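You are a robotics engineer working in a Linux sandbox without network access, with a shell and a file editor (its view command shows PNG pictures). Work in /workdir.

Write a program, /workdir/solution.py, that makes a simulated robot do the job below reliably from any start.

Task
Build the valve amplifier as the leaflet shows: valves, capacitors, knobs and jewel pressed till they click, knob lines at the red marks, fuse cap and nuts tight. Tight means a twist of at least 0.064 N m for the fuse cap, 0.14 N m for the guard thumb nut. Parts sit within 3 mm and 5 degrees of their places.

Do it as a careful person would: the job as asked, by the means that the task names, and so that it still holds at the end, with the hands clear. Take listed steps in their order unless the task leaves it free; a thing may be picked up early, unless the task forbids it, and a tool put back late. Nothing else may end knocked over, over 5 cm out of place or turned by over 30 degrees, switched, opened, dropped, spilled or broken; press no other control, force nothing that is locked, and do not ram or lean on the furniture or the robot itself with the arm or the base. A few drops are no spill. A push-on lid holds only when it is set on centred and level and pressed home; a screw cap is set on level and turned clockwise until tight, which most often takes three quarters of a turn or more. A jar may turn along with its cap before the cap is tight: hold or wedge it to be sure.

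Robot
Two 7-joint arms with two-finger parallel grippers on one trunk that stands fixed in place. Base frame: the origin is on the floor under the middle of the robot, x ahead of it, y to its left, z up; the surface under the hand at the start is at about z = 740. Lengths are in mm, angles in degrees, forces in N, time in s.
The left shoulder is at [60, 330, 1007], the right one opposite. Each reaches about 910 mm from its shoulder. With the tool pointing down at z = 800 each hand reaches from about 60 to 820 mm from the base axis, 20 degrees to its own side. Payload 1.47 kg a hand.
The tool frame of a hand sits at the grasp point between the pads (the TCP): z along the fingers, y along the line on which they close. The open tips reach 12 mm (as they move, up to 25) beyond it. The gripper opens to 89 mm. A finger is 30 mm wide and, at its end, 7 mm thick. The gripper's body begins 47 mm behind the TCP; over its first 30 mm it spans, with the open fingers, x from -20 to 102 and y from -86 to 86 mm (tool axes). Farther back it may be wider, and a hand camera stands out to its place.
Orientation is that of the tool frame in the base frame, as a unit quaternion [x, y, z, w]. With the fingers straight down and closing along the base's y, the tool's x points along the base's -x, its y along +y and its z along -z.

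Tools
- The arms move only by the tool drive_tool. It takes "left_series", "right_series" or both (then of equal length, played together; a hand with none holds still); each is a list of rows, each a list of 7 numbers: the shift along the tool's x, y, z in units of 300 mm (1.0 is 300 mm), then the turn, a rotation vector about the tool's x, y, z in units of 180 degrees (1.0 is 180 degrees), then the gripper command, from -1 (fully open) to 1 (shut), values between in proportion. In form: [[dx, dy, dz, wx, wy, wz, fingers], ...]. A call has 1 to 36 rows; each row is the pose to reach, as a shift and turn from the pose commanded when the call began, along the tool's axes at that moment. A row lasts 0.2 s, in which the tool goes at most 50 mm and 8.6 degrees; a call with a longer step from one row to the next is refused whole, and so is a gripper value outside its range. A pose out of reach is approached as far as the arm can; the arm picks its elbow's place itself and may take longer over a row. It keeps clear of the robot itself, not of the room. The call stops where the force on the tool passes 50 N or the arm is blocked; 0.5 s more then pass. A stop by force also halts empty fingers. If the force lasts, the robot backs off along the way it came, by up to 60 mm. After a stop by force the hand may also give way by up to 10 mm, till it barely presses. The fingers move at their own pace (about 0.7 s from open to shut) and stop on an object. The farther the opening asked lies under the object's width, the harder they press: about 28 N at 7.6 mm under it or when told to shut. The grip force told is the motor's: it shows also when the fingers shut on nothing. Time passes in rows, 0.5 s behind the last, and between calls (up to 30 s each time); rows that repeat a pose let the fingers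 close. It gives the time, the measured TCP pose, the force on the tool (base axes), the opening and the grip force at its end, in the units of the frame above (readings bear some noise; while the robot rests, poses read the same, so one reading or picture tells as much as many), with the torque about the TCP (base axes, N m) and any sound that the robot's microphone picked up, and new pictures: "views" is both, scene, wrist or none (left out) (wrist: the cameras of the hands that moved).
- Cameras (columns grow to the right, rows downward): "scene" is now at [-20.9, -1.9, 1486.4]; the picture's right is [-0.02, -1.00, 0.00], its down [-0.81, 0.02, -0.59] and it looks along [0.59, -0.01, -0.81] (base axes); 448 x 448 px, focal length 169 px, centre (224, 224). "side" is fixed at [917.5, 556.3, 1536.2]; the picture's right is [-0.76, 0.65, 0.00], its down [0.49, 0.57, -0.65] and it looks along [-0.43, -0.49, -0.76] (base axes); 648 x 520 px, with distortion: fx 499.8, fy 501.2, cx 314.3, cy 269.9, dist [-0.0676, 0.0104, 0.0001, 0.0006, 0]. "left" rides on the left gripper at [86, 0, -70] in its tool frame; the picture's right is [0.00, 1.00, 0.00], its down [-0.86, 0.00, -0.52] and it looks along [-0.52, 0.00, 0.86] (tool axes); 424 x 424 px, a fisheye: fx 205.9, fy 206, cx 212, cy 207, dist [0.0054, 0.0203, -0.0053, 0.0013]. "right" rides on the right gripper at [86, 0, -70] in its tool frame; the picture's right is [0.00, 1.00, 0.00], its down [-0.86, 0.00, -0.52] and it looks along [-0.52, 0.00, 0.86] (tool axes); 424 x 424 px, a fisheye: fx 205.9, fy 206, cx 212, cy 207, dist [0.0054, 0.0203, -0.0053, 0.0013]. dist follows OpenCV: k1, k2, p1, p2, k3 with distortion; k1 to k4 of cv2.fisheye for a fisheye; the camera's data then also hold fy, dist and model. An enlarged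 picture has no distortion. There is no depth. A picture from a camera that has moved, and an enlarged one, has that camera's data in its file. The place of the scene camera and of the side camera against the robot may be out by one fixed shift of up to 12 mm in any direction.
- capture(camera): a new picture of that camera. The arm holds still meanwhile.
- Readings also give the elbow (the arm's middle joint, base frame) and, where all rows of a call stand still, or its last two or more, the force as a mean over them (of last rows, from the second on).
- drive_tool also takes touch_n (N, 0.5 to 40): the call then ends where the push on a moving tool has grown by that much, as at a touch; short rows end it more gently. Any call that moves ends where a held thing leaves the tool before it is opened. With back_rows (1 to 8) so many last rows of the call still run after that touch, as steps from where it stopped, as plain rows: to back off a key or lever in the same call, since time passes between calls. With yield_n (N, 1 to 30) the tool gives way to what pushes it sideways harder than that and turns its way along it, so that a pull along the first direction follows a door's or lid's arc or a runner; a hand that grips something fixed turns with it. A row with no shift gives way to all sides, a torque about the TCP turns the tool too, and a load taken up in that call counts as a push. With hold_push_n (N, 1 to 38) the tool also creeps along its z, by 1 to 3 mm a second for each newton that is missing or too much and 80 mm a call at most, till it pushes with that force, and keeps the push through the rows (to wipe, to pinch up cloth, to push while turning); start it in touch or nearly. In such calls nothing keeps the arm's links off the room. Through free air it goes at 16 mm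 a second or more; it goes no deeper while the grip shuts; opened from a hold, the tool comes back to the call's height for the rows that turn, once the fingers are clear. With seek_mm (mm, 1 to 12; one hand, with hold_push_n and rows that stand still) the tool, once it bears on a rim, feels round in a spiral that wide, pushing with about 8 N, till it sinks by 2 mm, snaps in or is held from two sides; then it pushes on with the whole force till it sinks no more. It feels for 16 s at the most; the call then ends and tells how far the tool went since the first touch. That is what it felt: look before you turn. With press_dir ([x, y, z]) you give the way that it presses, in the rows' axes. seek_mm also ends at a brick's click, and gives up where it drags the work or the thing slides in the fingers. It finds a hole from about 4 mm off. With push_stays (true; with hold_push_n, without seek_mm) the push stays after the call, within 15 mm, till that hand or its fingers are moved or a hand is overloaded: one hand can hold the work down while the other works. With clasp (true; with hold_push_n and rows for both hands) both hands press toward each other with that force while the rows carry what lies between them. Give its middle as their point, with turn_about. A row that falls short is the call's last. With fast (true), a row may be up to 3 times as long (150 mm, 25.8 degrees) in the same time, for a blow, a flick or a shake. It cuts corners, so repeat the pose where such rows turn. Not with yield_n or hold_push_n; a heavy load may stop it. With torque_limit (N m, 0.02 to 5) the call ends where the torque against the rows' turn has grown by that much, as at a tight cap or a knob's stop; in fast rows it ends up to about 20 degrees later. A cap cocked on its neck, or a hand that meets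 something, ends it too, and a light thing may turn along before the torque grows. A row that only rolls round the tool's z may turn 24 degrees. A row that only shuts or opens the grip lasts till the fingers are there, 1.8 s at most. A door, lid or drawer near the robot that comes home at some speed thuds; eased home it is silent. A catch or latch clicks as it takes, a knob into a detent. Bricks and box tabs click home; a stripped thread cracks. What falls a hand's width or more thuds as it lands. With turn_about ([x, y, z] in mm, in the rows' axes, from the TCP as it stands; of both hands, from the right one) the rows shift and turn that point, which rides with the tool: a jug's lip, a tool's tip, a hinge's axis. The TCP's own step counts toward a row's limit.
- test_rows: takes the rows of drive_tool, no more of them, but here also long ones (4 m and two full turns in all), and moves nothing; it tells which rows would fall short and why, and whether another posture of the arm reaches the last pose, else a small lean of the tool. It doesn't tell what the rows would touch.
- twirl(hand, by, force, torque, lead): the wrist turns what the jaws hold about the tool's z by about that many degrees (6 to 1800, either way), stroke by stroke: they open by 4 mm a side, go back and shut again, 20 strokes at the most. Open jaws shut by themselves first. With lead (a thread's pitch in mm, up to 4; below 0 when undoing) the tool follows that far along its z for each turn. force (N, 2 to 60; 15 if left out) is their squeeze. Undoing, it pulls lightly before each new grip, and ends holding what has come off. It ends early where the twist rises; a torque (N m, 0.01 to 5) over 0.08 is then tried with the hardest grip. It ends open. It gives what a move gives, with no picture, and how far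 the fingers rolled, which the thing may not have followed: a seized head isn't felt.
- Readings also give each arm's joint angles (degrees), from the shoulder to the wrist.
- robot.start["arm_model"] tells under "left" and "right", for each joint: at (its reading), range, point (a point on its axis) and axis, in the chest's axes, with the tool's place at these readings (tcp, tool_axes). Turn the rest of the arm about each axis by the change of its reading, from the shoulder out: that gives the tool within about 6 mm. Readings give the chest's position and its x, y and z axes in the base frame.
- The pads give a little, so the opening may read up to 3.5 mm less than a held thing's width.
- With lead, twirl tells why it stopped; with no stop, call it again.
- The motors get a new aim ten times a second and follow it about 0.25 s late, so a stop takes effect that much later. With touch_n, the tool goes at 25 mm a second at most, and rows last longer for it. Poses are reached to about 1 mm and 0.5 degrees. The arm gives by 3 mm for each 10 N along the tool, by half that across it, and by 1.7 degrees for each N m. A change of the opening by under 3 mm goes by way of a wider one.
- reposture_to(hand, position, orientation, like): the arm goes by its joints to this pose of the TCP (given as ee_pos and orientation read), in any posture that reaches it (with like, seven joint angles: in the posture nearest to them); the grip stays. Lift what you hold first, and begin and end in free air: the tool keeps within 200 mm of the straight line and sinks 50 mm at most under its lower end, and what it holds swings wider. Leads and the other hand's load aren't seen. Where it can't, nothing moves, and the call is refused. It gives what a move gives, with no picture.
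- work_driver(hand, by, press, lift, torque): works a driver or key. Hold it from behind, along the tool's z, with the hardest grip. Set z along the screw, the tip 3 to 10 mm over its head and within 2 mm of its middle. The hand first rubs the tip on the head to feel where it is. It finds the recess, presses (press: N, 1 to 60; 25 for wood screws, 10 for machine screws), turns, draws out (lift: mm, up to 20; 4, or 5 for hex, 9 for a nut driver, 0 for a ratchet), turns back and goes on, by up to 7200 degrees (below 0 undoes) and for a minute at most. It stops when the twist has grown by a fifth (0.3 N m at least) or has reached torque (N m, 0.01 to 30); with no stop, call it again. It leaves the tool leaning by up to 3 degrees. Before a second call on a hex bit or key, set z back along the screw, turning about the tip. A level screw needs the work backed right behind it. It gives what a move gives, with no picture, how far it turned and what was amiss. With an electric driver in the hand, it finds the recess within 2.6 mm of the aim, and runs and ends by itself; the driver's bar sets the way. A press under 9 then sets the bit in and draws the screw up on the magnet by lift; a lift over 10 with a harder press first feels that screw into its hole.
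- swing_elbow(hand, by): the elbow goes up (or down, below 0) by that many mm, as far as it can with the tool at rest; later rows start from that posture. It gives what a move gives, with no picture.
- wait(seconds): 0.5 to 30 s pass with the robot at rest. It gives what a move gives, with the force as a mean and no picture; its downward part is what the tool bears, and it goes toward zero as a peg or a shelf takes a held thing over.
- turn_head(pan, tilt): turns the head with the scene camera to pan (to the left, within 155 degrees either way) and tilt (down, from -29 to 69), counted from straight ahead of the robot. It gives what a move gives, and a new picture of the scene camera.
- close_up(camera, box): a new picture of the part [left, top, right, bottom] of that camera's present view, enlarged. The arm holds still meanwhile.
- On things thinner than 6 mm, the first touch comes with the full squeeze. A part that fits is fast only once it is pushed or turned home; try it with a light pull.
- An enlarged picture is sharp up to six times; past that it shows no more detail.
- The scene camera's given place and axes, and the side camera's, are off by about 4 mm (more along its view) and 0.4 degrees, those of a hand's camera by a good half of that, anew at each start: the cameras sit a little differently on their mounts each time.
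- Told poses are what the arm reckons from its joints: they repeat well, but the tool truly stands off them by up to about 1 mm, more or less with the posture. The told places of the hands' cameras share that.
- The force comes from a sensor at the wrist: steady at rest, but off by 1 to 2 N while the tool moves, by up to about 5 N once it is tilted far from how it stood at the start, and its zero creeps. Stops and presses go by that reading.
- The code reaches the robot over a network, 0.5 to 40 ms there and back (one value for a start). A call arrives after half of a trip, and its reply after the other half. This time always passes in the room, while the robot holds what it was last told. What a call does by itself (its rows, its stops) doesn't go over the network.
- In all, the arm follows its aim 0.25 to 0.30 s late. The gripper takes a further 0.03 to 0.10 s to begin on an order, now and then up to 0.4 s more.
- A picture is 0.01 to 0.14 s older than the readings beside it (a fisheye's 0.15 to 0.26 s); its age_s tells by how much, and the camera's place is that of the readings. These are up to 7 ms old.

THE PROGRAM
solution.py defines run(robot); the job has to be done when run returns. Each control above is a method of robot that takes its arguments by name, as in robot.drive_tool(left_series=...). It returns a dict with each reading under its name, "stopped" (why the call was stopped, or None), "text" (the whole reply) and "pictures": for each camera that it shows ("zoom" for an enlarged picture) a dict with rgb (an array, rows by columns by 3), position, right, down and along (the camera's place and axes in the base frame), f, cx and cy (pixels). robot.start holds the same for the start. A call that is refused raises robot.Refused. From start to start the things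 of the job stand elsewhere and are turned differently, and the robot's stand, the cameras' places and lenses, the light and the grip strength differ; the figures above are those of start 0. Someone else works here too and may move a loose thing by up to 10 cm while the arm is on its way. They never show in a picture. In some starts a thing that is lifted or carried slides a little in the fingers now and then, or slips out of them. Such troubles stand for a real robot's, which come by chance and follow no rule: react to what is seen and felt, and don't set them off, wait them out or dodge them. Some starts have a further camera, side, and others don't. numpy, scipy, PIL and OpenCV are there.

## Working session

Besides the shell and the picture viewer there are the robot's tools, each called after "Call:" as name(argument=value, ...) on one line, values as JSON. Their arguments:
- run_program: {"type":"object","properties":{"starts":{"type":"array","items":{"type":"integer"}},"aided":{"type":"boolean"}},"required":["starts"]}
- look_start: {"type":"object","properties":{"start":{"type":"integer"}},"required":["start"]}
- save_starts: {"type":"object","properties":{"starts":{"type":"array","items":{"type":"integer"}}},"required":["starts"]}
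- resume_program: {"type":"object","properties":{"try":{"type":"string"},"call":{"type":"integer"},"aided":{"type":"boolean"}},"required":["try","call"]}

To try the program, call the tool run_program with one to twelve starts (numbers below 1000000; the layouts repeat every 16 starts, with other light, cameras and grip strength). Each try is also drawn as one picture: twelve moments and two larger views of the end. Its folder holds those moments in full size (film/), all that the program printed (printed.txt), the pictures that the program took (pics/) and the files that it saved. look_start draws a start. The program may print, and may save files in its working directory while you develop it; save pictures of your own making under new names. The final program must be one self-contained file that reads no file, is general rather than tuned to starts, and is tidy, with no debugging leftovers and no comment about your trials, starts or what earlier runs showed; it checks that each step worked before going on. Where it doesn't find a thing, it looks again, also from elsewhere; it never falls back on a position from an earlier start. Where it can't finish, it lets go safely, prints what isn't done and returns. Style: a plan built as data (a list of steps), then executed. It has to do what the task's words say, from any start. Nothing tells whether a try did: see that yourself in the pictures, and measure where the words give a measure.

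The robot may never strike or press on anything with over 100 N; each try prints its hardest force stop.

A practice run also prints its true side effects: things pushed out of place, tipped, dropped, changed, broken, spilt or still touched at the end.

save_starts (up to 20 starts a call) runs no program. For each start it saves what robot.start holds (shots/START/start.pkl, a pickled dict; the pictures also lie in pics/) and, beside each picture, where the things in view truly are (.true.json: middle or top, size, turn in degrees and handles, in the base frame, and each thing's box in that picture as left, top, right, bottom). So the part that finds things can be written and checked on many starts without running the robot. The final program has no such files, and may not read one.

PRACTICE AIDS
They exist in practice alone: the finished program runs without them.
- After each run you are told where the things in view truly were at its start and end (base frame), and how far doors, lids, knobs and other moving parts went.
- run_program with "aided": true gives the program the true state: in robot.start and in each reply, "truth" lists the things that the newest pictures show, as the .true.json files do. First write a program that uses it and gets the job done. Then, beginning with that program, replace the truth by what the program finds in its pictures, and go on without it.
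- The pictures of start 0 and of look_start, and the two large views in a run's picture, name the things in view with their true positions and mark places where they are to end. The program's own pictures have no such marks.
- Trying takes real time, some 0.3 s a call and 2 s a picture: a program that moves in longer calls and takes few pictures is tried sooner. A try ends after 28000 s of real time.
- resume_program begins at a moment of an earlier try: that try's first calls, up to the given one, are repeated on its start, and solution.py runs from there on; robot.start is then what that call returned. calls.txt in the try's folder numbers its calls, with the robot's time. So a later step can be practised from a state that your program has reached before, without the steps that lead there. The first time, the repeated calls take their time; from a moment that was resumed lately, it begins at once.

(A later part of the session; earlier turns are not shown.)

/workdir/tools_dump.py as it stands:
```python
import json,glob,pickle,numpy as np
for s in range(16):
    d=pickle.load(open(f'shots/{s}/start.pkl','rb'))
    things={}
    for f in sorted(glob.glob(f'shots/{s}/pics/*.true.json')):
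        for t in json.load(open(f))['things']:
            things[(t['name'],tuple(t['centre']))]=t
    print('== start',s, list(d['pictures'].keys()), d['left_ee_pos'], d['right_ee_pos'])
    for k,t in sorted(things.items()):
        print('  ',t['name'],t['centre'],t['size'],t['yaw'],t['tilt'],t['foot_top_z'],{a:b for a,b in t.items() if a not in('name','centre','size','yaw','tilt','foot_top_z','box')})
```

```bash
cd /workdir; python3 tools_dump.py | tail -n +150 | cut -c1-110
```

```text
   small valve [630.0, -303.0, 773.0] [21.0, 24.0, 55.0] -71.0 0 [746.0, 801.0] {}
   spacer sleeve [620.0, 250.0, 788.0] [16.0, 16.0, 85.0] -90.0 0 [746.0, 831.0] {}
   spacer sleeve [620.0, 310.0, 788.0] [16.0, 16.0, 85.0] -90.0 0 [746.0, 831.0] {}
   transformer cover [612.0, 381.0, 771.0] [72.0, 58.0, 50.0] 166.0 0 [746.0, 796.0] {}
== start 9 ['scene', 'right', 'left', 'side'] [420.2, 194.6, 1055.6] [418.6, -196.0, 1030.0]
   amplifier chassis [425.0, -34.0, 815.0] [280.0, 190.0, 150.0] -135.0 0 [740.0, 890.0] {}
   capacitor [593.0, -427.0, 773.0] [25.0, 25.0, 55.0] 26.0 0 [746.0, 801.0] {}
   capacitor [775.0, -431.0, 767.0] [25.0, 25.0, 55.0] -55.0 0 [740.0, 795.0] {}
   fuse [492.0, 200.0, 762.0] [6.0, 6.0, 32.0] -90.0 0 [746.0, 778.0] {}
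   fuse cap [466.0, 299.0, 757.0] [21.0, 21.0, 22.0] 17.0 0 [746.0, 768.0] {}
   guard plate [650.0, 285.0, 757.0] [254.0, 54.0, 4.0] -90.0 0 [755.0, 759.0] {}
   guard thumb nut [357.0, 335.0, 747.0] [20.0, 20.0, 14.0] 158.0 0 [740.0, 754.0] {}
   guard thumb nut [452.0, 475.0, 747.0] [20.0, 20.0, 14.0] -143.0 0 [740.0, 754.0] {}
   large valve [686.0, -134.0, 776.0] [28.0, 32.0, 72.0] -112.0 0 [740.0, 812.0] {}
   large valve [793.0, -341.0, 776.0] [28.0, 32.0, 72.0] -36.0 0 [740.0, 812.0] {}
   pointer knob [534.0, -246.0, 755.0] [26.0, 26.0, 18.0] -68.0 0 [746.0, 764.0] {}
   small valve [588.0, -238.0, 773.0] [21.0, 24.0, 55.0] 62.0 0 [746.0, 801.0] {}
   small valve [590.0, -351.0, 773.0] [21.0, 24.0, 55.0] -105.0 0 [746.0, 801.0] {}
   spacer sleeve [570.0, 200.0, 788.0] [16.0, 16.0, 85.0] -90.0 0 [746.0, 831.0] {}
   spacer sleeve [570.0, 260.0, 788.0] [16.0, 16.0, 85.0] -90.0 0 [746.0, 831.0] {}
   transformer cover [663.0, 93.0, 765.0] [72.0, 58.0, 50.0] 83.0 0 [740.0, 790.0] {}
== start 10 ['scene', 'right', 'left', 'side'] [428.1, 175.6, 1012.1] [438.6, -233.3, 1093.5]
   amplifier chassis [609.0, -10.0, 815.0] [280.0, 190.0, 150.0] 163.0 0 [740.0, 890.0] {}
   capacitor [633.0, -369.0, 773.0] [25.0, 25.0, 55.0] 19.0 0 [746.0, 801.0] {}
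   capacitor [695.0, -444.0, 773.0] [25.0, 25.0, 55.0] -145.0 0 [746.0, 801.0] {}
   fuse [600.0, 224.0, 762.0] [6.0, 6.0, 32.0] -87.0 0 [746.0, 778.0] {}
   fuse cap [572.0, 258.0, 757.0] [21.0, 21.0, 22.0] -132.0 0 [746.0, 768.0] {}
   guard plate [754.0, 316.0, 757.0] [254.0, 54.0, 4.0] -87.0 0 [755.0, 759.0] {}
   guard thumb nut [426.0, 356.0, 747.0] [20.0, 20.0, 14.0] -30.0 0 [740.0, 754.0] {}
   guard thumb nut [465.0, 308.0, 747.0] [20.0, 20.0, 14.0] 47.0 0 [740.0, 754.0] {}
   large valve [786.0, -178.0, 776.0] [28.0, 32.0, 72.0] 97.0 0 [740.0, 812.0] {}
   large valve [879.0, -313.0, 776.0] [28.0, 32.0, 72.0] 100.0 0 [740.0, 812.0] {}
   pointer knob [596.0, -264.0, 755.0] [26.0, 26.0, 18.0] -70.0 0 [746.0, 764.0] {}
   small valve [641.0, -309.0, 773.0] [21.0, 24.0, 55.0] 137.0 0 [746.0, 801.0] {}
   small valve [651.0, -180.0, 767.0] [21.0, 24.0, 55.0] 28.0 0 [740.0, 795.0] {}
   spacer sleeve [675.0, 288.0, 788.0] [16.0, 16.0, 85.0] -87.0 0 [746.0, 831.0] {}
   spacer sleeve [678.0, 228.0, 788.0] [16.0, 16.0, 85.0] -87.0 0 [746.0, 831.0] {}
   transformer cover [668.0, 402.0, 771.0] [72.0, 58.0, 50.0] -94.0 0 [746.0, 796.0] {}
== start 11 ['scene', 'right', 'left', 'side'] [363.0, 286.7, 1090.6] [396.3, -547.8, 1090.0]
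   amplifier chassis [668.0, 101.0, 815.0] [280.0, 190.0, 150.0] 174.0 0 [740.0, 890.0] {}
   capacitor [751.0, -264.0, 773.0] [25.0, 25.0, 55.0] -48.0 0 [746.0, 801.0] {}
   capacitor [838.0, -262.0, 773.0] [25.0, 25.0, 55.0] -30.0 0 [746.0, 801.0] {}
   fuse [693.0, 289.0, 762.0] [6.0, 6.0, 32.0] -88.0 0 [746.0, 778.0] {}
   fuse cap [721.0, 317.0, 757.0] [21.0, 21.0, 22.0] -85.0 0 [746.0, 768.0] {}
   guard plate [848.0, 380.0, 757.0] [254.0, 54.0, 4.0] -88.0 0 [755.0, 759.0] {}
   guard thumb nut [559.0, 538.0, 747.0] [20.0, 20.0, 14.0] -39.0 0 [740.0, 754.0] {}
   guard thumb nut [574.0, 484.0, 747.0] [20.0, 20.0, 14.0] 41.0 0 [740.0, 754.0] {}
   large valve [829.0, -147.0, 782.0] [28.0, 32.0, 72.0] -68.0 0 [746.0, 818.0] {}
   large valve [914.0, -163.0, 776.0] [28.0, 32.0, 72.0] -180.0 0 [740.0, 812.0] {}
   pointer knob [663.0, -123.0, 755.0] [26.0, 26.0, 18.0] -98.0 0 [746.0, 764.0] {}
   small valve [734.0, -118.0, 773.0] [21.0, 24.0, 55.0] -122.0 0 [746.0, 801.0] {}
   small valve [754.0, -216.0, 773.0] [21.0, 24.0, 55.0] -38.0 0 [746.0, 801.0] {}
   spacer sleeve [769.0, 352.0, 788.0] [16.0, 16.0, 85.0] -88.0 0 [746.0, 831.0] {}
   spacer sleeve [771.0, 292.0, 788.0] [16.0, 16.0, 85.0] -88.0 0 [746.0, 831.0] {}
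   transformer cover [743.0, 459.0, 771.0] [72.0, 58.0, 50.0] -115.0 0 [746.0, 796.0] {}
== start 12 ['scene', 'right', 'left', 'side'] [423.4, 186.1, 1012.4] [428.2, -175.6, 1032.2]
   amplifier chassis [591.0, 1.0, 815.0] [280.0, 190.0, 150.0] 158.0 0 [740.0, 890.0] {}
   capacitor [690.0, -373.0, 758.0] [25.0, 25.0, 55.0] -99.0 90 [744.0, 773.0] {}
   capacitor [888.0, -336.0, 752.0] [25.0, 25.0, 55.0] 76.0 90 [735.0, 769.0] {}
   fuse [592.0, 250.0, 762.0] [6.0, 6.0, 32.0] -90.0 0 [746.0, 778.0] {}
   fuse cap [531.0, 330.0, 751.0] [21.0, 21.0, 22.0] -144.0 0 [740.0, 762.0] {}
   guard plate [750.0, 335.0, 757.0] [254.0, 54.0, 4.0] -90.0 0 [755.0, 759.0] {}
   guard thumb nut [605.0, 418.0, 753.0] [20.0, 20.0, 14.0] 12.0 0 [746.0, 760.0] {}
   guard thumb nut [809.0, 501.0, 747.0] [20.0, 20.0, 14.0] 142.0 0 [740.0, 754.0] {}
   large valve [800.0, -125.0, 776.0] [28.0, 32.0, 72.0] -35.0 0 [740.0, 812.0] {}
   large valve [819.0, -282.0, 754.0] [28.0, 32.0, 72.0] -76.0 91 [737.0, 771.0] {}
   pointer knob [584.0, -237.0, 755.0] [26.0, 26.0, 18.0] 7.0 0 [746.0, 764.0] {}
   small valve [629.0, -227.0, 773.0] [21.0, 24.0, 55.0] 128.0 0 [746.0, 801.0] {}
   small valve [650.0, -280.0, 773.0] [21.0, 24.0, 55.0] -36.0 0 [746.0, 801.0] {}
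   spacer sleeve [670.0, 250.0, 788.0] [16.0, 16.0, 85.0] -90.0 0 [746.0, 831.0] {}
   spacer sleeve [670.0, 310.0, 788.0] [16.0, 16.0, 85.0] -90.0 0 [746.0, 831.0] {}
   transformer cover [662.0, 410.0, 771.0] [72.0, 58.0, 50.0] -90.0 0 [746.0, 796.0] {}
== start 13 ['scene', 'right', 'left', 'side'] [390.9, 247.7, 1095.4] [447.3, -120.0, 1018.5]
   amplifier chassis [627.0, 82.0, 815.0] [280.0, 190.0, 150.0] -95.0 0 [740.0, 890.0] {}
   capacitor [663.0, -285.0, 758.0] [25.0, 25.0, 55.0] -33.0 90 [741.0, 775.0] {}
   capacitor [843.0, -332.0, 767.0] [25.0, 25.0, 55.0] -31.0 0 [740.0, 795.0] {}
   fuse [603.0, 330.0, 762.0] [6.0, 6.0, 32.0] -87.0 0 [746.0, 778.0] {}
   fuse cap [589.0, 441.0, 757.0] [21.0, 21.0, 22.0] 43.0 0 [746.0, 768.0] {}
   guard plate [757.0, 423.0, 757.0] [254.0, 54.0, 4.0] -87.0 0 [755.0, 759.0] {}
   guard thumb nut [385.0, 468.0, 747.0] [20.0, 20.0, 14.0] 46.0 0 [740.0, 754.0] {}
   guard thumb nut [506.0, 475.0, 747.0] [20.0, 20.0, 14.0] 67.0 0 [740.0, 754.0] {}
   large valve [830.0, -185.0, 776.0] [28.0, 32.0, 72.0] -121.0 0 [740.0, 812.0] {}
   large valve [873.0, -245.0, 776.0] [28.0, 32.0, 72.0] -35.0 0 [740.0, 812.0] {}
   pointer knob [596.0, -175.0, 755.0] [26.0, 26.0, 18.0] -62.0 0 [746.0, 764.0] {}
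   small valve [643.0, -250.0, 773.0] [21.0, 24.0, 55.0] -41.0 0 [746.0, 801.0] {}
   small valve [789.0, -33.0, 767.0] [21.0, 24.0, 55.0] 135.0 0 [740.0, 795.0] {}
   spacer sleeve [678.0, 394.0, 788.0] [16.0, 16.0, 85.0] -87.0 0 [746.0, 831.0] {}
   spacer sleeve [681.0, 334.0, 788.0] [16.0, 16.0, 85.0] -87.0 0 [746.0, 831.0] {}
   transformer cover [665.0, 469.0, 771.0] [72.0, 58.0, 50.0] -70.0 0 [746.0, 796.0] {}
== start 14 ['scene', 'right', 'left', 'side'] [491.0, 613.6, 1006.5] [448.4, -310.9, 1028.2]
   amplifier chassis [540.0, -124.0, 815.0] [280.0, 190.0, 150.0] -8.0 0 [740.0, 890.0] {}
   capacitor [667.0, -442.0, 773.0] [25.0, 25.0, 55.0] 136.0 0 [746.0, 801.0] {}
   capacitor [825.0, -458.0, 767.0] [25.0, 25.0, 55.0] 107.0 0 [740.0, 795.0] {}
   fuse [600.0, 93.0, 762.0] [6.0, 6.0, 32.0] -95.0 0 [746.0, 778.0] {}
   fuse cap [647.0, 185.0, 757.0] [21.0, 21.0, 22.0] -107.0 0 [746.0, 768.0] {}
   guard plate [765.0, 163.0, 757.0] [254.0, 54.0, 4.0] -95.0 0 [755.0, 759.0] {}
   guard thumb nut [497.0, 274.0, 747.0] [20.0, 20.0, 14.0] 29.0 0 [740.0, 754.0] {}
   guard thumb nut [592.0, 212.0, 753.0] [20.0, 20.0, 14.0] -104.0 0 [746.0, 760.0] {}
   large valve [814.0, -383.0, 776.0] [28.0, 32.0, 72.0] -85.0 0 [740.0, 812.0] {}
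   large valve [879.0, -422.0, 776.0] [28.0, 32.0, 72.0] 61.0 0 [740.0, 812.0] {}
   pointer knob [572.0, -313.0, 755.0] [26.0, 26.0, 18.0] -110.0 0 [746.0, 764.0] {}
   small valve [647.0, -305.0, 773.0] [21.0, 24.0, 55.0] -179.0 0 [746.0, 801.0] {}
   small valve [685.0, -385.0, 773.0] [21.0, 24.0, 55.0] -87.0 0 [746.0, 801.0] {}
   spacer sleeve [678.0, 86.0, 788.0] [16.0, 16.0, 85.0] -95.0 0 [746.0, 831.0] {}
   spacer sleeve [683.0, 146.0, 788.0] [16.0, 16.0, 85.0] -95.0 0 [746.0, 831.0] {}
   transformer cover [684.0, 246.0, 771.0] [72.0, 58.0, 50.0] -95.0 0 [746.0, 796.0] {}
== start 15 ['scene', 'right', 'left', 'side'] [415.7, 203.2, 1087.9] [419.2, -196.2, 1025.3]
   amplifier chassis [434.0, -2.0, 815.0] [280.0, 190.0, 150.0] -168.0 0 [740.0, 890.0] {}
   capacitor [593.0, -399.0, 773.0] [25.0, 25.0, 55.0] -105.0 0 [746.0, 801.0] {}
   capacitor [763.0, -429.0, 767.0] [25.0, 25.0, 55.0] 154.0 0 [740.0, 795.0] {}
   fuse [492.0, 200.0, 762.0] [6.0, 6.0, 32.0] -90.0 0 [746.0, 778.0] {}
   fuse cap [381.0, 271.0, 751.0] [21.0, 21.0, 22.0] 152.0 0 [740.0, 762.0] {}
   guard plate [650.0, 285.0, 757.0] [254.0, 54.0, 4.0] -90.0 0 [755.0, 759.0] {}
   guard thumb nut [488.0, 320.0, 753.0] [20.0, 20.0, 14.0] -90.0 0 [746.0, 760.0] {}
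   guard thumb nut [566.0, 338.0, 753.0] [20.0, 20.0, 14.0] 128.0 0 [746.0, 760.0] {}
   large valve [630.0, -252.0, 782.0] [28.0, 32.0, 72.0] -68.0 0 [746.0, 818.0] {}
   large valve [758.0, -377.0, 776.0] [28.0, 32.0, 72.0] -86.0 0 [740.0, 812.0] {}
   pointer knob [474.0, -259.0, 755.0] [26.0, 26.0, 18.0] 31.0 0 [746.0, 764.0] {}
   small valve [531.0, -345.0, 773.0] [21.0, 24.0, 55.0] -101.0 0 [746.0, 801.0] {}
   small valve [531.0, -254.0, 773.0] [21.0, 24.0, 55.0] -103.0 0 [746.0, 801.0] {}
   spacer sleeve [570.0, 200.0, 788.0] [16.0, 16.0, 85.0] -90.0 0 [746.0, 831.0] {}
   spacer sleeve [570.0, 260.0, 788.0] [16.0, 16.0, 85.0] -90.0 0 [746.0, 831.0] {}
   transformer cover [305.0, 352.0, 765.0] [72.0, 58.0, 50.0] -113.0 0 [740.0, 790.0] {}
```

```bash
cd /workdir; cat > solution.py <<'EOF'
import numpy as np
from PIL import Image
def run(robot):
    print(dir(robot))
    print(robot.start.keys())
    print(robot.start.get('truth'))
    for i,box in enumerate([[180,135,265,190],[182,138,224,166],[220,138,262,166],[182,160,224,188],[220,160,262,188],[195,195,265,265]]):
        r=robot.close_up(camera='scene',box=box)
        print(r['text'])
        print({k:(v if k!='rgb' else v.shape) for k,v in r['pictures']['zoom'].items()})
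    for box in [[0,200,260,460],[210,160,370,320],[70,150,240,280],[230,280,460,510]]:
        r=robot.close_up(camera='side',box=box)
        print({k:(v if k!='rgb' else v.shape) for k,v in r['pictures']['zoom'].items()})
EOF
```

```text
(no output)
```

Call:
run_program(starts=[0], aided=true)

```text
start 0: the program ran to its end; ended at 0 s after 10 calls; force stops 0; side effects: none; picture: runs/002_start0/film.png
truly, at the start (base frame, mm): amplifier chassis middle [479.0, -28.0, 815.0], turned 29.0 degrees; guard plate middle [700.0, 285.0, 757.0], turned -90.0 degrees; transformer cover middle [612.0, 360.0, 771.0], turned -90.0 degrees; fuse middle [542.0, 200.0, 762.0], turned -90.0 degrees; spacer sleeve middle [620.0, 260.0, 788.0], turned -90.0 degrees; spacer sleeve middle [620.0, 200.0, 788.0], turned -90.0 degrees; fuse cap middle [420.0, 210.0, 751.0], turned 145.0 degrees; guard thumb nut middle [530.0, 361.0, 753.0], turned -24.0 degrees; guard thumb nut middle [452.0, 350.0, 747.0], turned -78.0 degrees; large valve middle [662.0, -260.0, 782.0], turned -62.0 degrees; small valve middle [589.0, -262.0, 773.0], turned -107.0 degrees; capacitor middle [593.0, -379.0, 773.0], turned 74.0 degrees; pointer knob middle [519.0, -266.0, 755.0], turned -57.0 degrees; large valve middle [812.0, -312.0, 776.0], turned -162.0 degrees; small valve middle [594.0, -336.0, 773.0], turned -32.0 degrees; capacitor middle [750.0, -347.0, 767.0], turned 61.0 degrees
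truly, at the end (base frame, mm): amplifier chassis middle [479.0, -28.0, 815.0], turned 29.0 degrees; guard plate middle [700.0, 285.0, 757.0], turned -90.0 degrees; transformer cover middle [612.0, 360.0, 771.0], turned -90.0 degrees; fuse middle [542.0, 200.0, 762.0], turned -90.0 degrees; spacer sleeve middle [620.0, 260.0, 788.0], turned -90.0 degrees; spacer sleeve middle [620.0, 200.0, 788.0], turned -90.0 degrees; fuse cap middle [420.0, 210.0, 751.0], turned 145.0 degrees; guard thumb nut middle [530.0, 361.0, 753.0], turned -24.0 degrees; guard thumb nut middle [452.0, 350.0, 747.0], turned -78.0 degrees; large valve middle [662.0, -260.0, 782.0], turned -62.0 degrees; small valve middle [589.0, -262.0, 773.0], turned -107.0 degrees; capacitor middle [593.0, -379.0, 773.0], turned 74.0 degrees; pointer knob middle [519.0, -266.0, 755.0], turned -57.0 degrees; large valve middle [812.0, -312.0, 776.0], turned -162.0 degrees; small valve middle [594.0, -336.0, 773.0], turned -32.0 degrees; capacitor middle [750.0, -347.0, 767.0], turned 61.0 degrees
s own
{'position': array([ -20.9,   -1.8, 1486.4]), 'right': array([-0.0229, -0.9997,  0.    ]), 'down': array([-0.807 ,  0.0185, -0.5902]), 'along': array([ 0.5901, -0.0135, -0.8072]), 'f': 1799.5, 'cx': 448.0, 'cy': 992.0, 'age_s': 0.027, 'rgb': (448, 448, 3)}
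10.67 times; it has an f, cx and cy of its own
{'position': array([ -20.9,   -1.8, 1486.4]), 'right': array([-0.0229, -0.9997,  0.    ]), 'down': array([-0.807 ,  0.0185, -0.5902]), 'along': array([ 0.5901, -0.0135, -0.8072]), 'f': 1799.5, 'cx': 42.7, 'cy': 992.0, 'age_s': 0.047, 'rgb': (448, 448, 3)}
10.67 times; it has an f, cx and cy of its own
{'position': array([ -20.9,   -1.9, 1486.4]), 'right': array([-0.0229, -0.9997,  0.    ]), 'down': array([-0.807 ,  0.0185, -0.5903]), 'along': array([ 0.5901, -0.0135, -0.8072]), 'f': 1799.5, 'cx': 448.0, 'cy': 757.3, 'age_s': 0.034, 'rgb': (448, 448, 3)}
10.67 times; it has an f, cx and cy of its own
{'position': array([ -20.9,   -1.9, 1486.4]), 'right': array([-0.023 , -0.9997,  0.    ]), 'down': array([-0.807 ,  0.0185, -0.5903]), 'along': array([ 0.5901, -0.0135, -0.8072]), 'f': 1799.5, 'cx': 42.7, 'cy': 757.3, 'age_s': 0.021, 'rgb': (448, 448, 3)}
6.40 times; it has an f, cx and cy of its own
{'position': array([ -20.9,   -1.9, 1486.4]), 'right': array([-0.023 , -0.9997,  0.    ]), 'down': array([-0.807 ,  0.0186, -0.5903]), 'along': array([ 0.5901, -0.0135, -0.8072]), 'f': 1079.7, 'cx': 185.6, 'cy': 185.6, 'age_s': 0.041, 'rgb': (448, 448, 3)}
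{'position': array([ 917.5,  556.3, 1536.2]), 'right': array([-0.7577,  0.6526,  0.    ]), 'down': array([ 0.4945,  0.5742, -0.6525]), 'along': array([-0.4258, -0.4944, -0.7578]), 'f': 967.3, 'cx': 686.7, 'cy': 138.8, 'age_s': 0.097, 'rgb': (520, 648, 3)}
{'position': array([ 917.5,  556.3, 1536.2]), 'right': array([-0.7577,  0.6526,  0.    ]), 'down': array([ 0.4945,  0.5742, -0.6525]), 'along': array([-0.4258, -0.4944, -0.7578]), 'f': 1618.6, 'cx': 403.4, 'cy': 357.2, 'age_s': 0.05, 'rgb': (520, 648, 3)}
{'position': array([ 917.5,  556.3, 1536.2]), 'right': array([-0.7577,  0.6526,  0.    ]), 'down': array([ 0.4945,  0.5742, -0.6525]), 'along': array([-0.4258, -0.4944, -0.7578]), 'f': 1849.2, 'cx': 923.1, 'cy': 466.7, 'age_s': 0.07, 'rgb': (520, 648, 3)}
{'position': array([ 917.5,  556.3, 1536.2]), 'right': array([-0.7577,  0.6526,  0.    ]), 'down': array([ 0.4945,  0.5742, -0.6525]), 'along': array([-0.4258, -0.4944, -0.7578]), 'f': 1108.4, 'cx': 254.4, 'cy': -22.5, 'age_s': 0.09, 'rgb': (520, 648, 3)}
```

```bash
cd /workdir; ls -R runs/002_start0; cat runs/002_start0/printed.txt | head -20 | cut -c1-1500; cat runs/002_start0/calls.txt
```

```text
runs/002_start0:
calls.txt
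film
film.png
pics
printed.txt
solution.py

runs/002_start0/film:
00_0s.png
01_0s.png
02_0s.png
03_0s.png
04_0s.png
05_0s.png
06_0s.png
07_0s.png
08_0s.png
09_0s.png
10_0s.png
11_0s.png

runs/002_start0/pics:
000_left.json
000_left.png
000_right.json
000_right.png
000_scene.json
000_scene.png
000_side.json
000_side.png
001_zoom.json
001_zoom.png
002_zoom.json
002_zoom.png
003_zoom.json
003_zoom.png
004_zoom.json
004_zoom.png
005_zoom.json
005_zoom.png
006_zoom.json
006_zoom.png
007_zoom.json
007_zoom.png
008_zoom.json
008_zoom.png
009_zoom.json
009_zoom.png
010_zoom.json
010_zoom.png
['Refused', '__class__', '__delattr__', '__dict__', '__dir__', '__doc__', '__eq__', '__firstlineno__', '__format__', '__ge__', '__getattr__', '__getattribute__', '__getstate__', '__gt__', '__hash__', '__init__', '__init_subclass__', '__le__', '__lt__', '__module__', '__ne__', '__new__', '__reduce__', '__reduce_ex__', '__repr__', '__setattr__', '__sizeof__', '__static_attributes__', '__str__', '__subclasshook__', '__weakref__', '_answer', '_n', 'start']
dict_keys(['stopped', 'text', 'clock', 'left_ee_pos', 'left_orientation', 'left_contact_force', 'left_moment', 'left_grip_width', 'left_gripper_force', 'left_joint angles', 'left_elbow', 'right_ee_pos', 'right_orientation', 'right_contact_force', 'right_moment', 'right_grip_width', 'right_gripper_force', 'right_joint angles', 'right_elbow', 'chest position', 'chest axes', 'head pan, tilt', 'truth', 'pictures', 'arm_model'])
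[{'name': 'amplifier chassis', 'centre': [479.0, -28.0, 815.0], 'size': [280.0, 190.0, 150.0], 'yaw': 29.0, 'tilt': 0, 'foot_top_z': [740.0, 890.0]}, {'name': 'guard plate', 'centre': [700.0, 285.0, 757.0], 'size': [254.0, 54.0, 4.0], 'yaw': -90.0, 'tilt': 0, 'foot_top_z': [755.0, 759.0]}, {'name': 'transformer cover', 'centre': [612.0, 360.0, 771.0], 'size': [72.0, 58.0, 50.0], 'yaw': -90.0, 'tilt': 0, 'foot_top_z': [746.0, 796.0]}, {'name': 'fuse', 'centre': [542.0, 200.0, 762.0], 'size': [6.0, 6.0, 32.0], 'yaw': -90.0, 'tilt': 0, 'foot_top_z': [746.0, 778.0]}, {'name': 'spacer sleeve', 'centre': [620.0, 260.0, 788.0], 'size': [16.0, 16.0, 85.0], 'yaw': -90.0, 'tilt': 0, 'foot_top_z': [746.0, 831.0]}, {'name': 'spacer sleeve', 'centre': [620.0, 200.0, 788.0], 'size': [16.0, 16.0, 85.0], 'yaw': -90.0, 'tilt': 0, 'foot_top_z': [746.0, 831.0]}, {'name': 'fuse cap', 'centre': [420.0, 210.0, 751.0], 'size': [21.0, 21.0, 22.0], 'yaw': 145.0, 'tilt': 0, 'foot_top_z': [740.0, 762.0]}, {'name': 'guard thumb nut', 'centre': [530.0, 361.0, 753.0], 'size': [20.0, 20.0, 14.0], 'yaw': -24.0, 'tilt': 0, 'foot_top_z': [746.0, 760.0]}, {'name': 'guard thumb nut', 'centre': [452.0, 350.0, 747.0], 'size': [20.0, 20.0, 14.0], 'yaw': -78.0, 'tilt': 0, 'foot_top_z': [740.0, 754.0]}, {'name': 'large valve', 'centre': [662.0, -260.0, 782.0], 'size': [28.0, 32.0, 72.0], 'yaw': -62.0, 'tilt': 0, 'foot_top_z': [746.0, 818.0]}, {'name': 'small valve', 'centre': [589.0, -262.0, 773.0], 'size': [21.0, 2
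5.27 times; it has an f, cx and cy of its own
{'position': array([ -20.9,   -1.8, 1486.4]), 'right': array([-0.0228, -0.9997,  0.    ]), 'down': array([-0.807 ,  0.0184, -0.5902]), 'along': array([ 0.5901, -0.0135, -0.8072]), 'f': 889.2, 'cx': 231.9, 'cy': 548.1, 'age_s': 0.041, 'rgb': (448, 448, 3)}
10.67 times; it has an f, cx and cy of its own
{'position': array([ -20.9,   -1.8, 1486.4]), 'right': array([-0.0229, -0.9997,  0.    ]), 'down': array([-0.807 ,  0.0185, -0.5902]), 'along': array([ 0.5901, -0.0135, -0.8072]), 'f': 1799.5, 'cx': 448.0, 'cy': 992.0, 'age_s': 0.027, 'rgb': (448, 448, 3)}
10.67 times; it has an f, cx and cy of its own
{'position': array([ -20.9,   -1.8, 1486.4]), 'right': array([-0.0229, -0.9997,  0.    ]), 'down': array([-0.807 ,  0.0185, -0.5902]), 'along': array([ 0.5901, -0.0135, -0.8072]), 'f': 1799.5, 'cx': 42.7, 'cy': 992.0, 'age_s': 0.047, 'rgb': (448, 448, 3)}
10.67 times; it has an f, cx and cy of its own
{'position': array([ -20.9,   -1.9, 1486.4]), 'right': array([-0.0229, -0.9997,  0.    ]), 'down': array([-0.807 ,  0.0185, -0.5903]), 'along': array([ 0.5901, -0.0135, -0.8072]), 'f': 1799.5, 'cx': 448.0, 'cy': 757.3, 'age_s': 0.034, 'rgb': (448, 448, 3)}
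10.67 times; it has an f, cx and cy of its own
{'position': array([ -20.9,   -1.9, 1486.4]), 'right': array([-0.023 , -0.9997,  0.    ]), 'down': array([-0.807 ,  0.0185, -0.5903]), 'along': array([ 0.5901, -0.0135, -0.8072]), 'f': 1799.5, 'cx': 42.7, 'cy': 757.3, 'age_s': 0.021, 'rgb': (448, 448, 3)}
6.40 times; it has an f, cx and cy of its own
{'position': array([ -20.9,   -1.9, 1486.4]), 'right': array([-0.023 , -0.9997,  0.    ]), 'down': array([-0.807 ,  0.0186, -0.5903]), 'along': array([ 0.5901, -0.0135, -0.8072]), 'f': 1079.7, 'cx': 185.6, 'cy': 185.6, 'age_s': 0.041, 'rgb': (448, 448, 3)}
{'position': array([ 917.5,  556.3, 1536.2]), 'right': array([-0.7577,  0.6526,  0.    ]), 'down': array([ 0.4945,  0.5742, -0.6525]), 'along': array([-0.4258, -0.4944, -0.7578]), 'f': 967.3, 'cx': 686.7, 'cy': 138.8, 'age_s': 0.097, 'rgb': (520, 648, 3)}
{'position': array([ 917.5,  556.3, 1536.2]), 'right': array([-0.7577,  0.6526,  0.    ]), 'down': array([ 0.4945,  0.5742, -0.6525]), 'along': array([-0.4258, -0.4944, -0.7578]), 'f': 1618.6, 'cx': 403.4, 'cy': 357.2, 'age_s': 0.05, 'rgb': (520, 648, 3)}
{'position': array([ 917.5,  556.3, 1536.2]), 'right': array([-0.7577,  0.6526,  0.    ]), 'down': array([ 0.4945,  0.5742, -0.6525]), 'along': array([-0.4258, -0.4944, -0.7578]), 'f': 1849.2, 'cx': 923.1, 'cy': 466.7, 'age_s': 0.07, 'rgb': (520, 648, 3)}
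{'position': array([ 917.5,  556.3, 1536.2]), 'right': array([-0.7577,  0.6526,  0.    ]), 'down': array([ 0.4945,  0.5742, -0.6525]), 'along': array([-0.4258, -0.4944, -0.7578]), 'f': 1108.4, 'cx': 254.4, 'cy': -22.5, 'age_s': 0.09, 'rgb': (520, 648, 3)}
1 0.0 s close_up
2 0.1 s close_up
3 0.1 s close_up
4 0.1 s close_up
5 0.1 s close_up
6 0.1 s close_up
7 0.1 s close_up
8 0.2 s close_up
9 0.2 s close_up
10 0.2 s close_up
```

View /workdir/runs/002_start0/film.png

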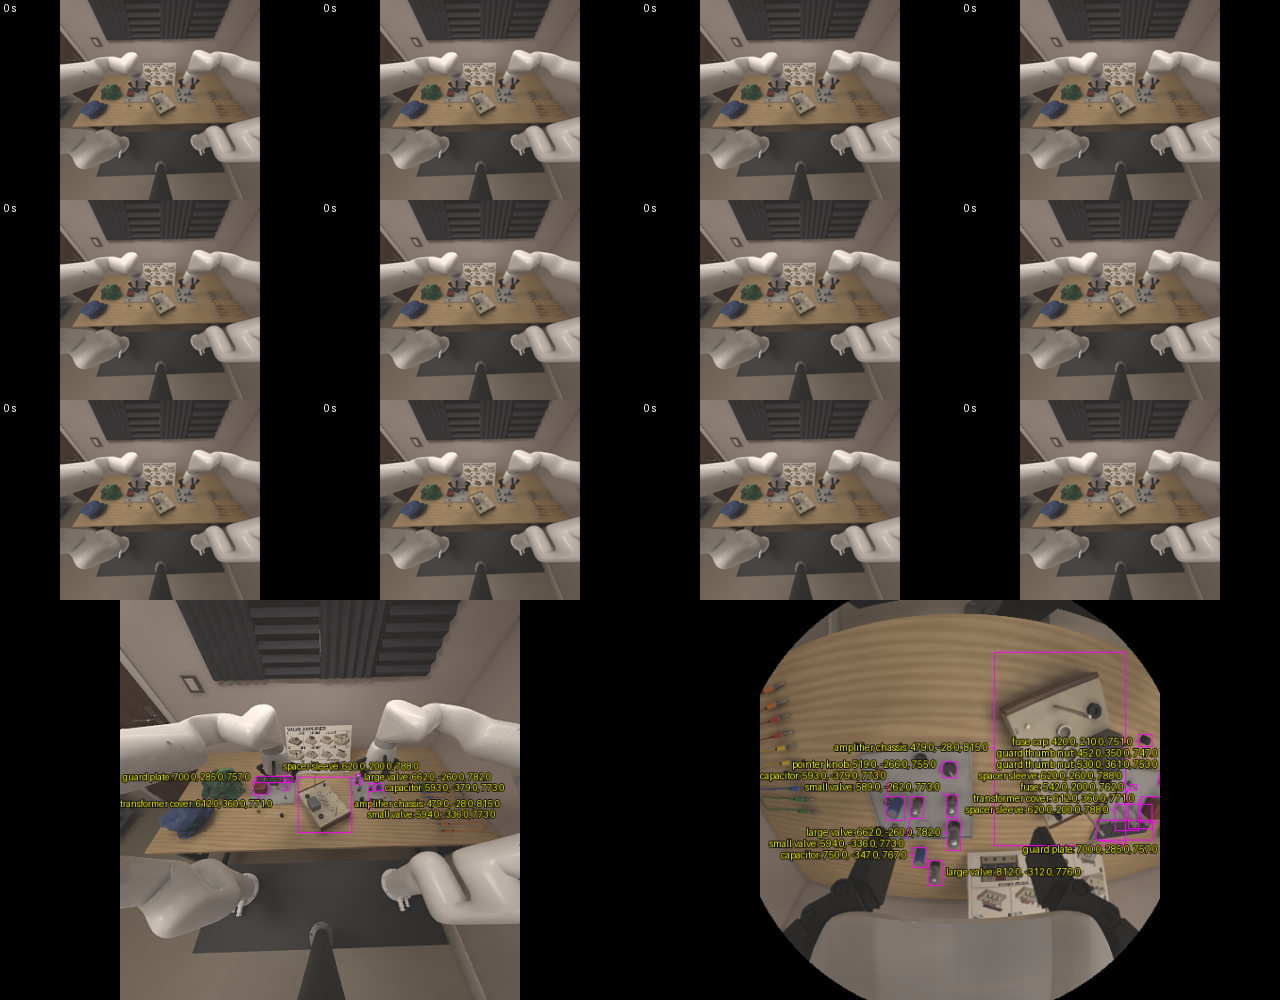

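```bash
cd /workdir; cat > mont.py <<'EOF'
import sys,cv2,numpy as np
def mont(files,out,cols=3,scale=1.0,label=True):
    ims=[cv2.imread(f) if isinstance(f,str) else f for f in files]
    ims=[cv2.resize(i,None,fx=scale,fy=scale,interpolation=cv2.INTER_CUBIC if scale>1 else cv2.INTER_AREA) for i in ims]
    h=max(i.shape[0] for i in ims);w=max(i.shape[1] for i in ims)
    rows=(len(ims)+cols-1)//cols
    M=np.zeros((rows*h,cols*w,3),np.uint8)
    for k,i in enumerate(ims):
        r,c=divmod(k,cols);M[r*h:r*h+i.shape[0],c*w:c*w+i.shape[1]]=i
        if label and isinstance(files[k],str):
            cv2.putText(M,files[k].split('/')[-1][:-4],(c*w+3,r*h+14),0,0.45,(0,255,255),1)
    cv2.imwrite(out,M)
if __name__=='__main__':
    mont(sys.argv[4:],sys.argv[1],int(sys.argv[2]),float(sys.argv[3]))
EOF
mkdir -p v; P=runs/002_start0/pics; python3 mont.py v/a.png 2 1.5 $P/002_zoom.png $P/003_zoom.png $P/004_zoom.png $P/005_zoom.png;  python3 mont.py v/b.png 2 1 $P/007_zoom.png $P/008_zoom.png $P/009_zoom.png $P/010_zoom.png
```

```text
(no output)
```

View /workdir/v/a.png

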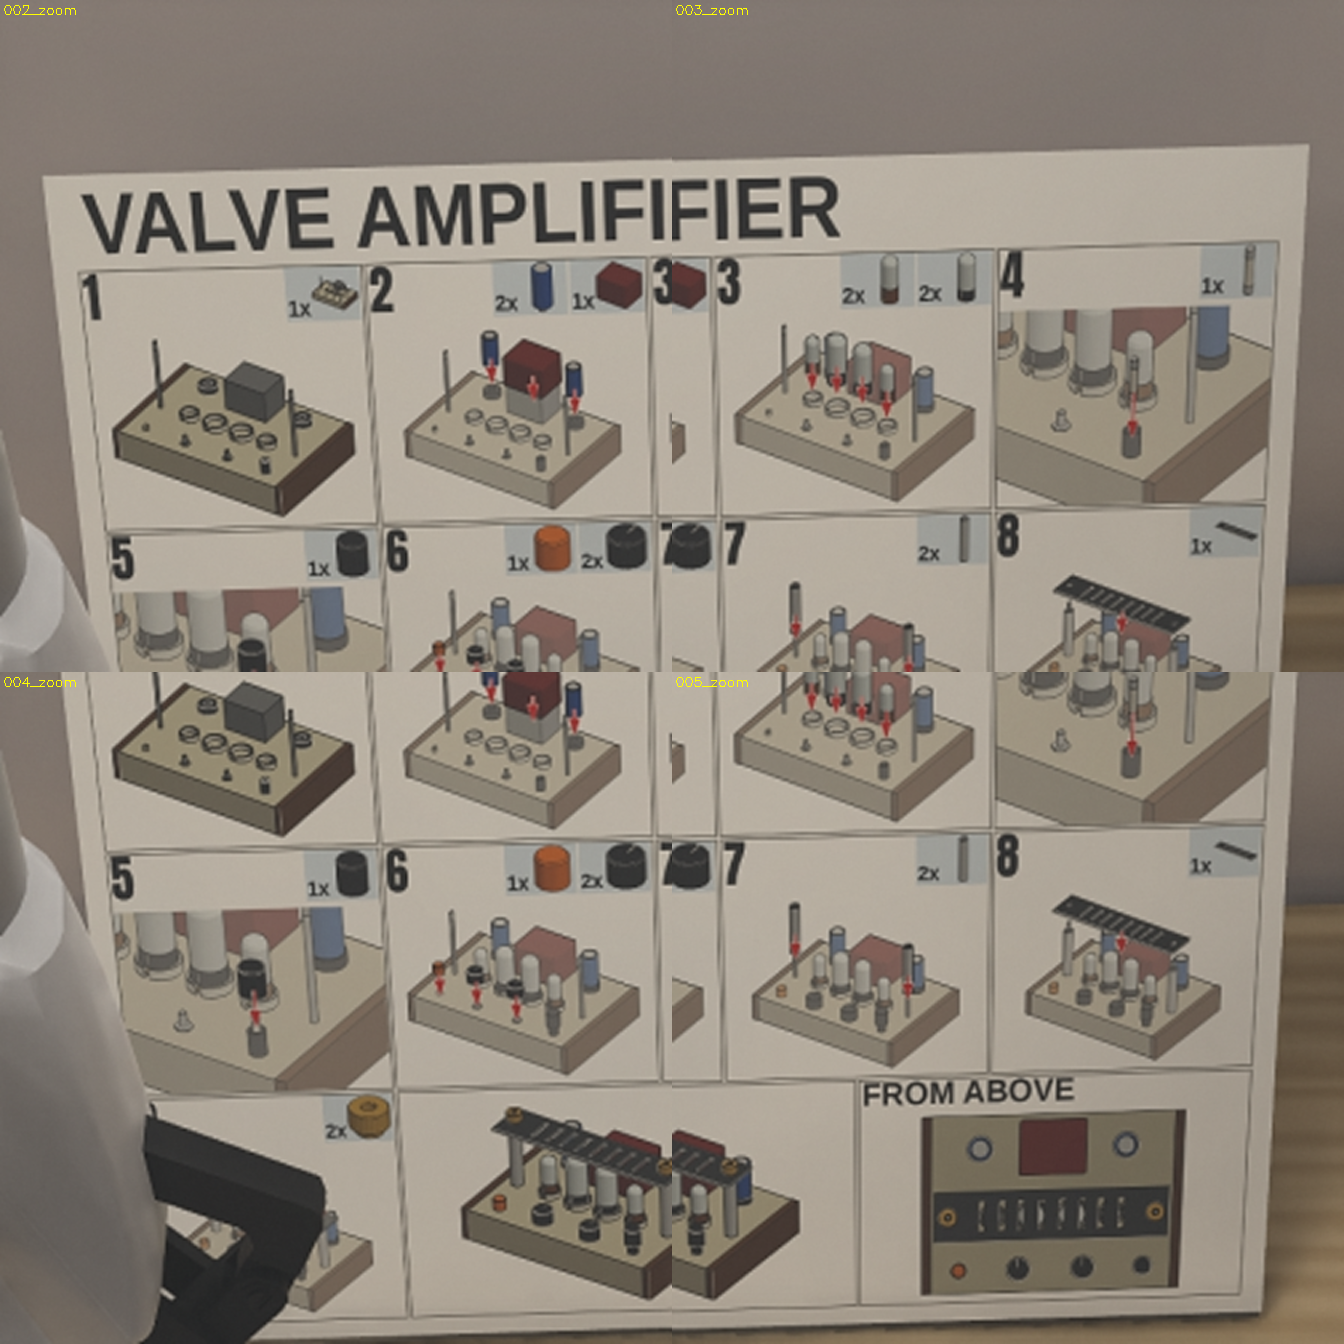

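View /workdir/v/b.png

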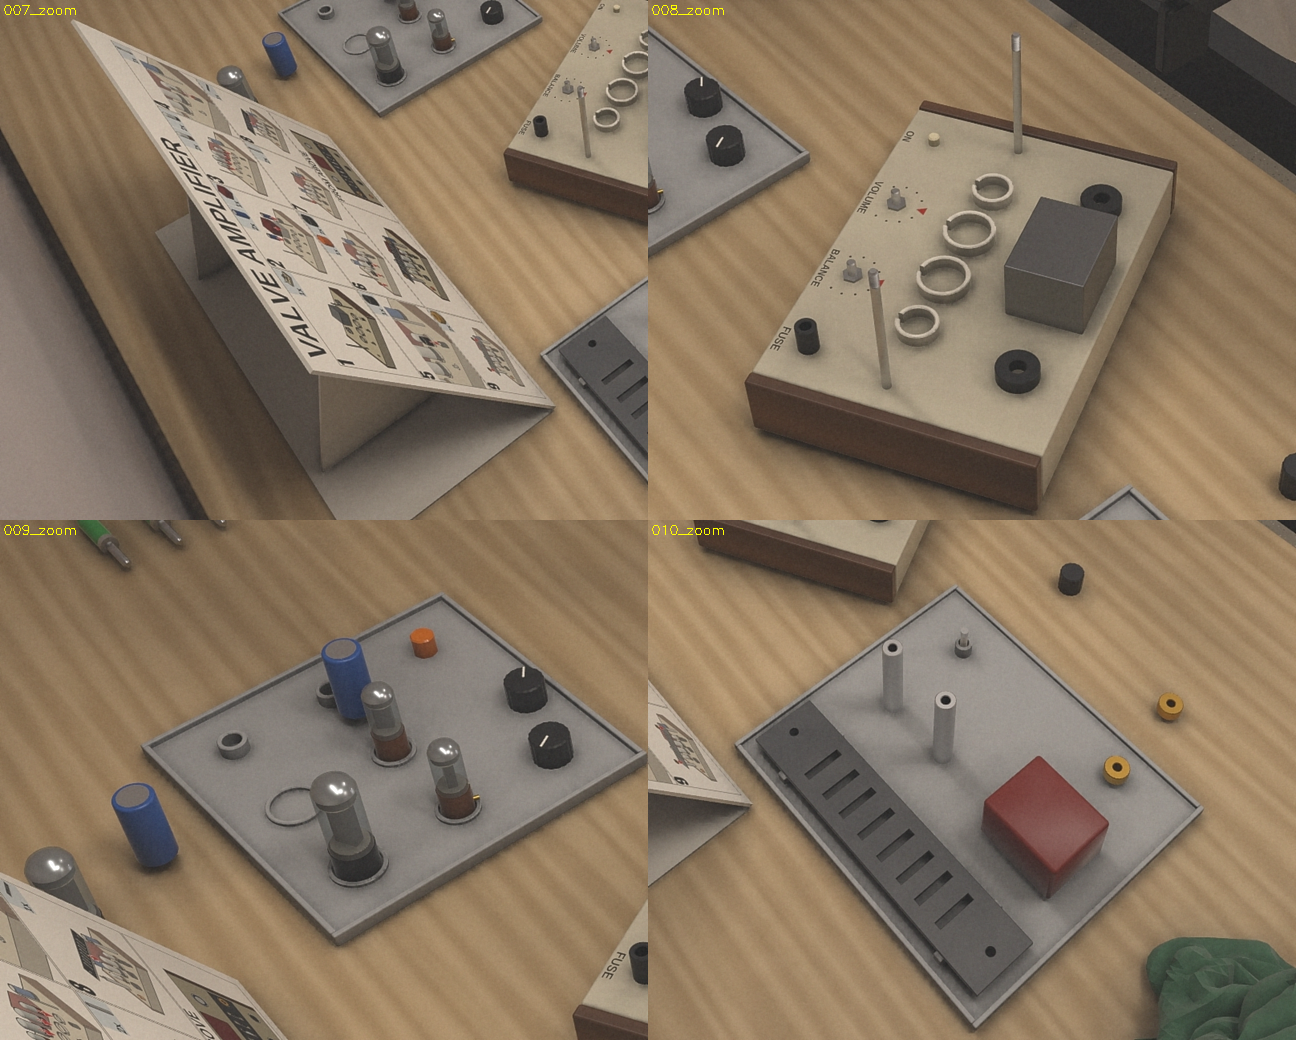

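```bash
cd /workdir; python3 - <<'EOF'
import pickle,cv2,numpy as np
from mont import mont
ims=[];ims2=[]
for s in range(16):
    d=pickle.load(open(f'shots/{s}/start.pkl','rb'))
    im=d['pictures']['scene']['rgb'][:,:,::-1]
    im=cv2.resize(im[120:290,70:380],None,fx=1.6,fy=1.6,interpolation=cv2.INTER_CUBIC).copy()
    cv2.putText(im,str(s),(5,20),0,0.7,(0,255,255),2);ims.append(im)
    im=d['pictures']['side']['rgb'][:,:,::-1].copy();cv2.putText(im,str(s),(5,20),0,0.7,(0,255,255),2);ims2.append(im)
    print(s,d['head pan, tilt'],d['pictures']['scene']['position'],d['pictures']['scene']['f'],d['pictures']['side']['position'],d['chest position'],d['pictures']['left']['f'],d['pictures']['left']['cx'],d['pictures']['left']['cy'], d['left_orientation'], d['right_orientation'])
mont(ims,'v/a.png',3)
mont(ims2[:8],'v/b.png',3,0.85)
mont(ims2[8:],'v/c.png',3,0.85)
EOF
```

```text
0 [-1.3, 53.8] [ -20.9   -1.9 1486.4] 168.7 [ 917.5  556.3 1536.2] [0.1, -0.1, 1007.0] 205.9 212.0 207.0 [0.0, 1.0, 0.001, 0.001] [-0.001, 1.0, 0.001, 0.001]
1 [3.7, 51.9] [ -18.8    5.4 1489.2] 218.4 [ 733.3  555.3 1649.7] [0.1, 0.2, 1007.0] 205.9 212.0 207.0 [0.0, 1.0, 0.0, 0.001] [0.0, 1.0, 0.0, 0.0]
2 [-4.4, 53.0] [ -20.1   -6.4 1487.6] 192.2 [ 410.1  529.  1678.3] [-0.2, -0.1, 1007.0] 205.9 212.0 207.0 [0.0, 1.0, 0.0, 0.0] [0.0, 1.0, 0.0, 0.001]
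3 [-5.0, 50.3] [ -17.2   -7.4 1491.5] 232.8 [ 912.6  559.9 1985.4] [-0.0, 0.0, 1006.9] 205.9 212.0 207.0 [0.001, 1.0, 0.0, 0.0] [-0.001, 1.0, 0.0, 0.0]
4 [3.0, 50.4] [ -17.1    4.5 1491.4] 179.3 [ 453.9  618.6 1744.1] [0.1, -0.3, 1006.9] 205.9 212.0 207.0 [-0.001, 1.0, 0.0, 0.0] [-0.001, 1.0, -0.001, 0.0]
5 [-2.9, 47.2] [ -13.7   -4.5 1496.2] 211.5 [ 332.2  671.6 1448. ] [0.0, 0.1, 1007.2] 205.9 212.0 207.0 [-0.001, 1.0, 0.0, 0.0] [0.0, 1.0, 0.0, 0.0]
6 [2.9, 53.8] [ -20.9    4.1 1486.5] 203.5 [ 849.6  592.9 1655.4] [-0.1, 0.1, 1006.9] 205.9 212.0 207.0 [0.0, 1.0, 0.0, 0.0] [0.0, 1.0, 0.0, 0.001]
7 [1.9, 49.5] [ -16.     2.8 1492.8] 212.2 [ 169.  -665.3 1531.2] [-0.2, 0.1, 1006.8] 205.9 212.0 207.0 [-0.001, 1.0, 0.001, 0.0] [0.0, 1.0, 0.0, 0.0]
8 [1.6, 45.1] [ -11.4    2.5 1499.5] 205.5 [ 605.8  715.5 1566.1] [0.0, -0.2, 1006.9] 205.9 212.0 207.0 [-0.002, 1.0, 0.001, 0.0] [-0.001, 1.0, 0.0, 0.001]
9 [1.9, 56.1] [ -23.7    2.6 1483.2] 225.9 [ 763.5 -584.7 1709.3] [-0.1, -0.2, 1007.0] 205.9 212.0 207.0 [-0.001, 1.0, 0.0, 0.0] [-0.001, 1.0, 0.0, -0.001]
10 [7.5, 37.4] [  -5.6   12.6 1512.1] 169.7 [ 377.  -811.9 1409.3] [-0.0, -0.1, 1007.1] 205.9 212.0 207.0 [-0.001, 1.0, 0.0, 0.0] [0.0, 1.0, 0.0, 0.0]
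11 [6.5, 44.9] [ -11.8   10.4 1500. ] 217.7 [ 373.4  730.5 1652.3] [-0.0, 0.0, 1007.1] 205.9 212.0 207.0 [-0.001, 1.0, -0.001, 0.001] [0.001, 1.0, 0.001, -0.001]
12 [-2.0, 51.9] [ -18.7   -2.9 1489.2] 204.2 [ 358.   579.2 1716.4] [0.1, -0.1, 1007.1] 205.9 212.0 207.0 [0.0, 1.0, 0.0, 0.0] [-0.001, 1.0, 0.0, 0.0]
13 [8.6, 50.0] [ -17.4   12.7 1492.1] 226.5 [ 287.3  831.2 1534.5] [-0.1, 0.0, 1007.1] 205.9 212.0 207.0 [-0.001, 1.0, 0.0, 0.001] [0.004, 1.0, 0.001, -0.002]
14 [0.9, 46.4] [-1.2700e+01  1.4000e+00  1.4975e+03] 188.5 [ 892.2  823.  1602.1] [-0.1, -0.1, 1007.0] 205.9 212.0 207.0 [-0.001, 1.0, 0.0, 0.0] [0.0, 1.0, -0.001, 0.001]
15 [2.2, 56.1] [ -23.7    3.  1483.3] 208.8 [  60.3 -727.1 1975.7] [0.0, -0.1, 1007.0] 205.9 212.0 207.0 [-0.001, 1.0, 0.0, 0.0] [0.0, 1.0, 0.0, 0.0]
```

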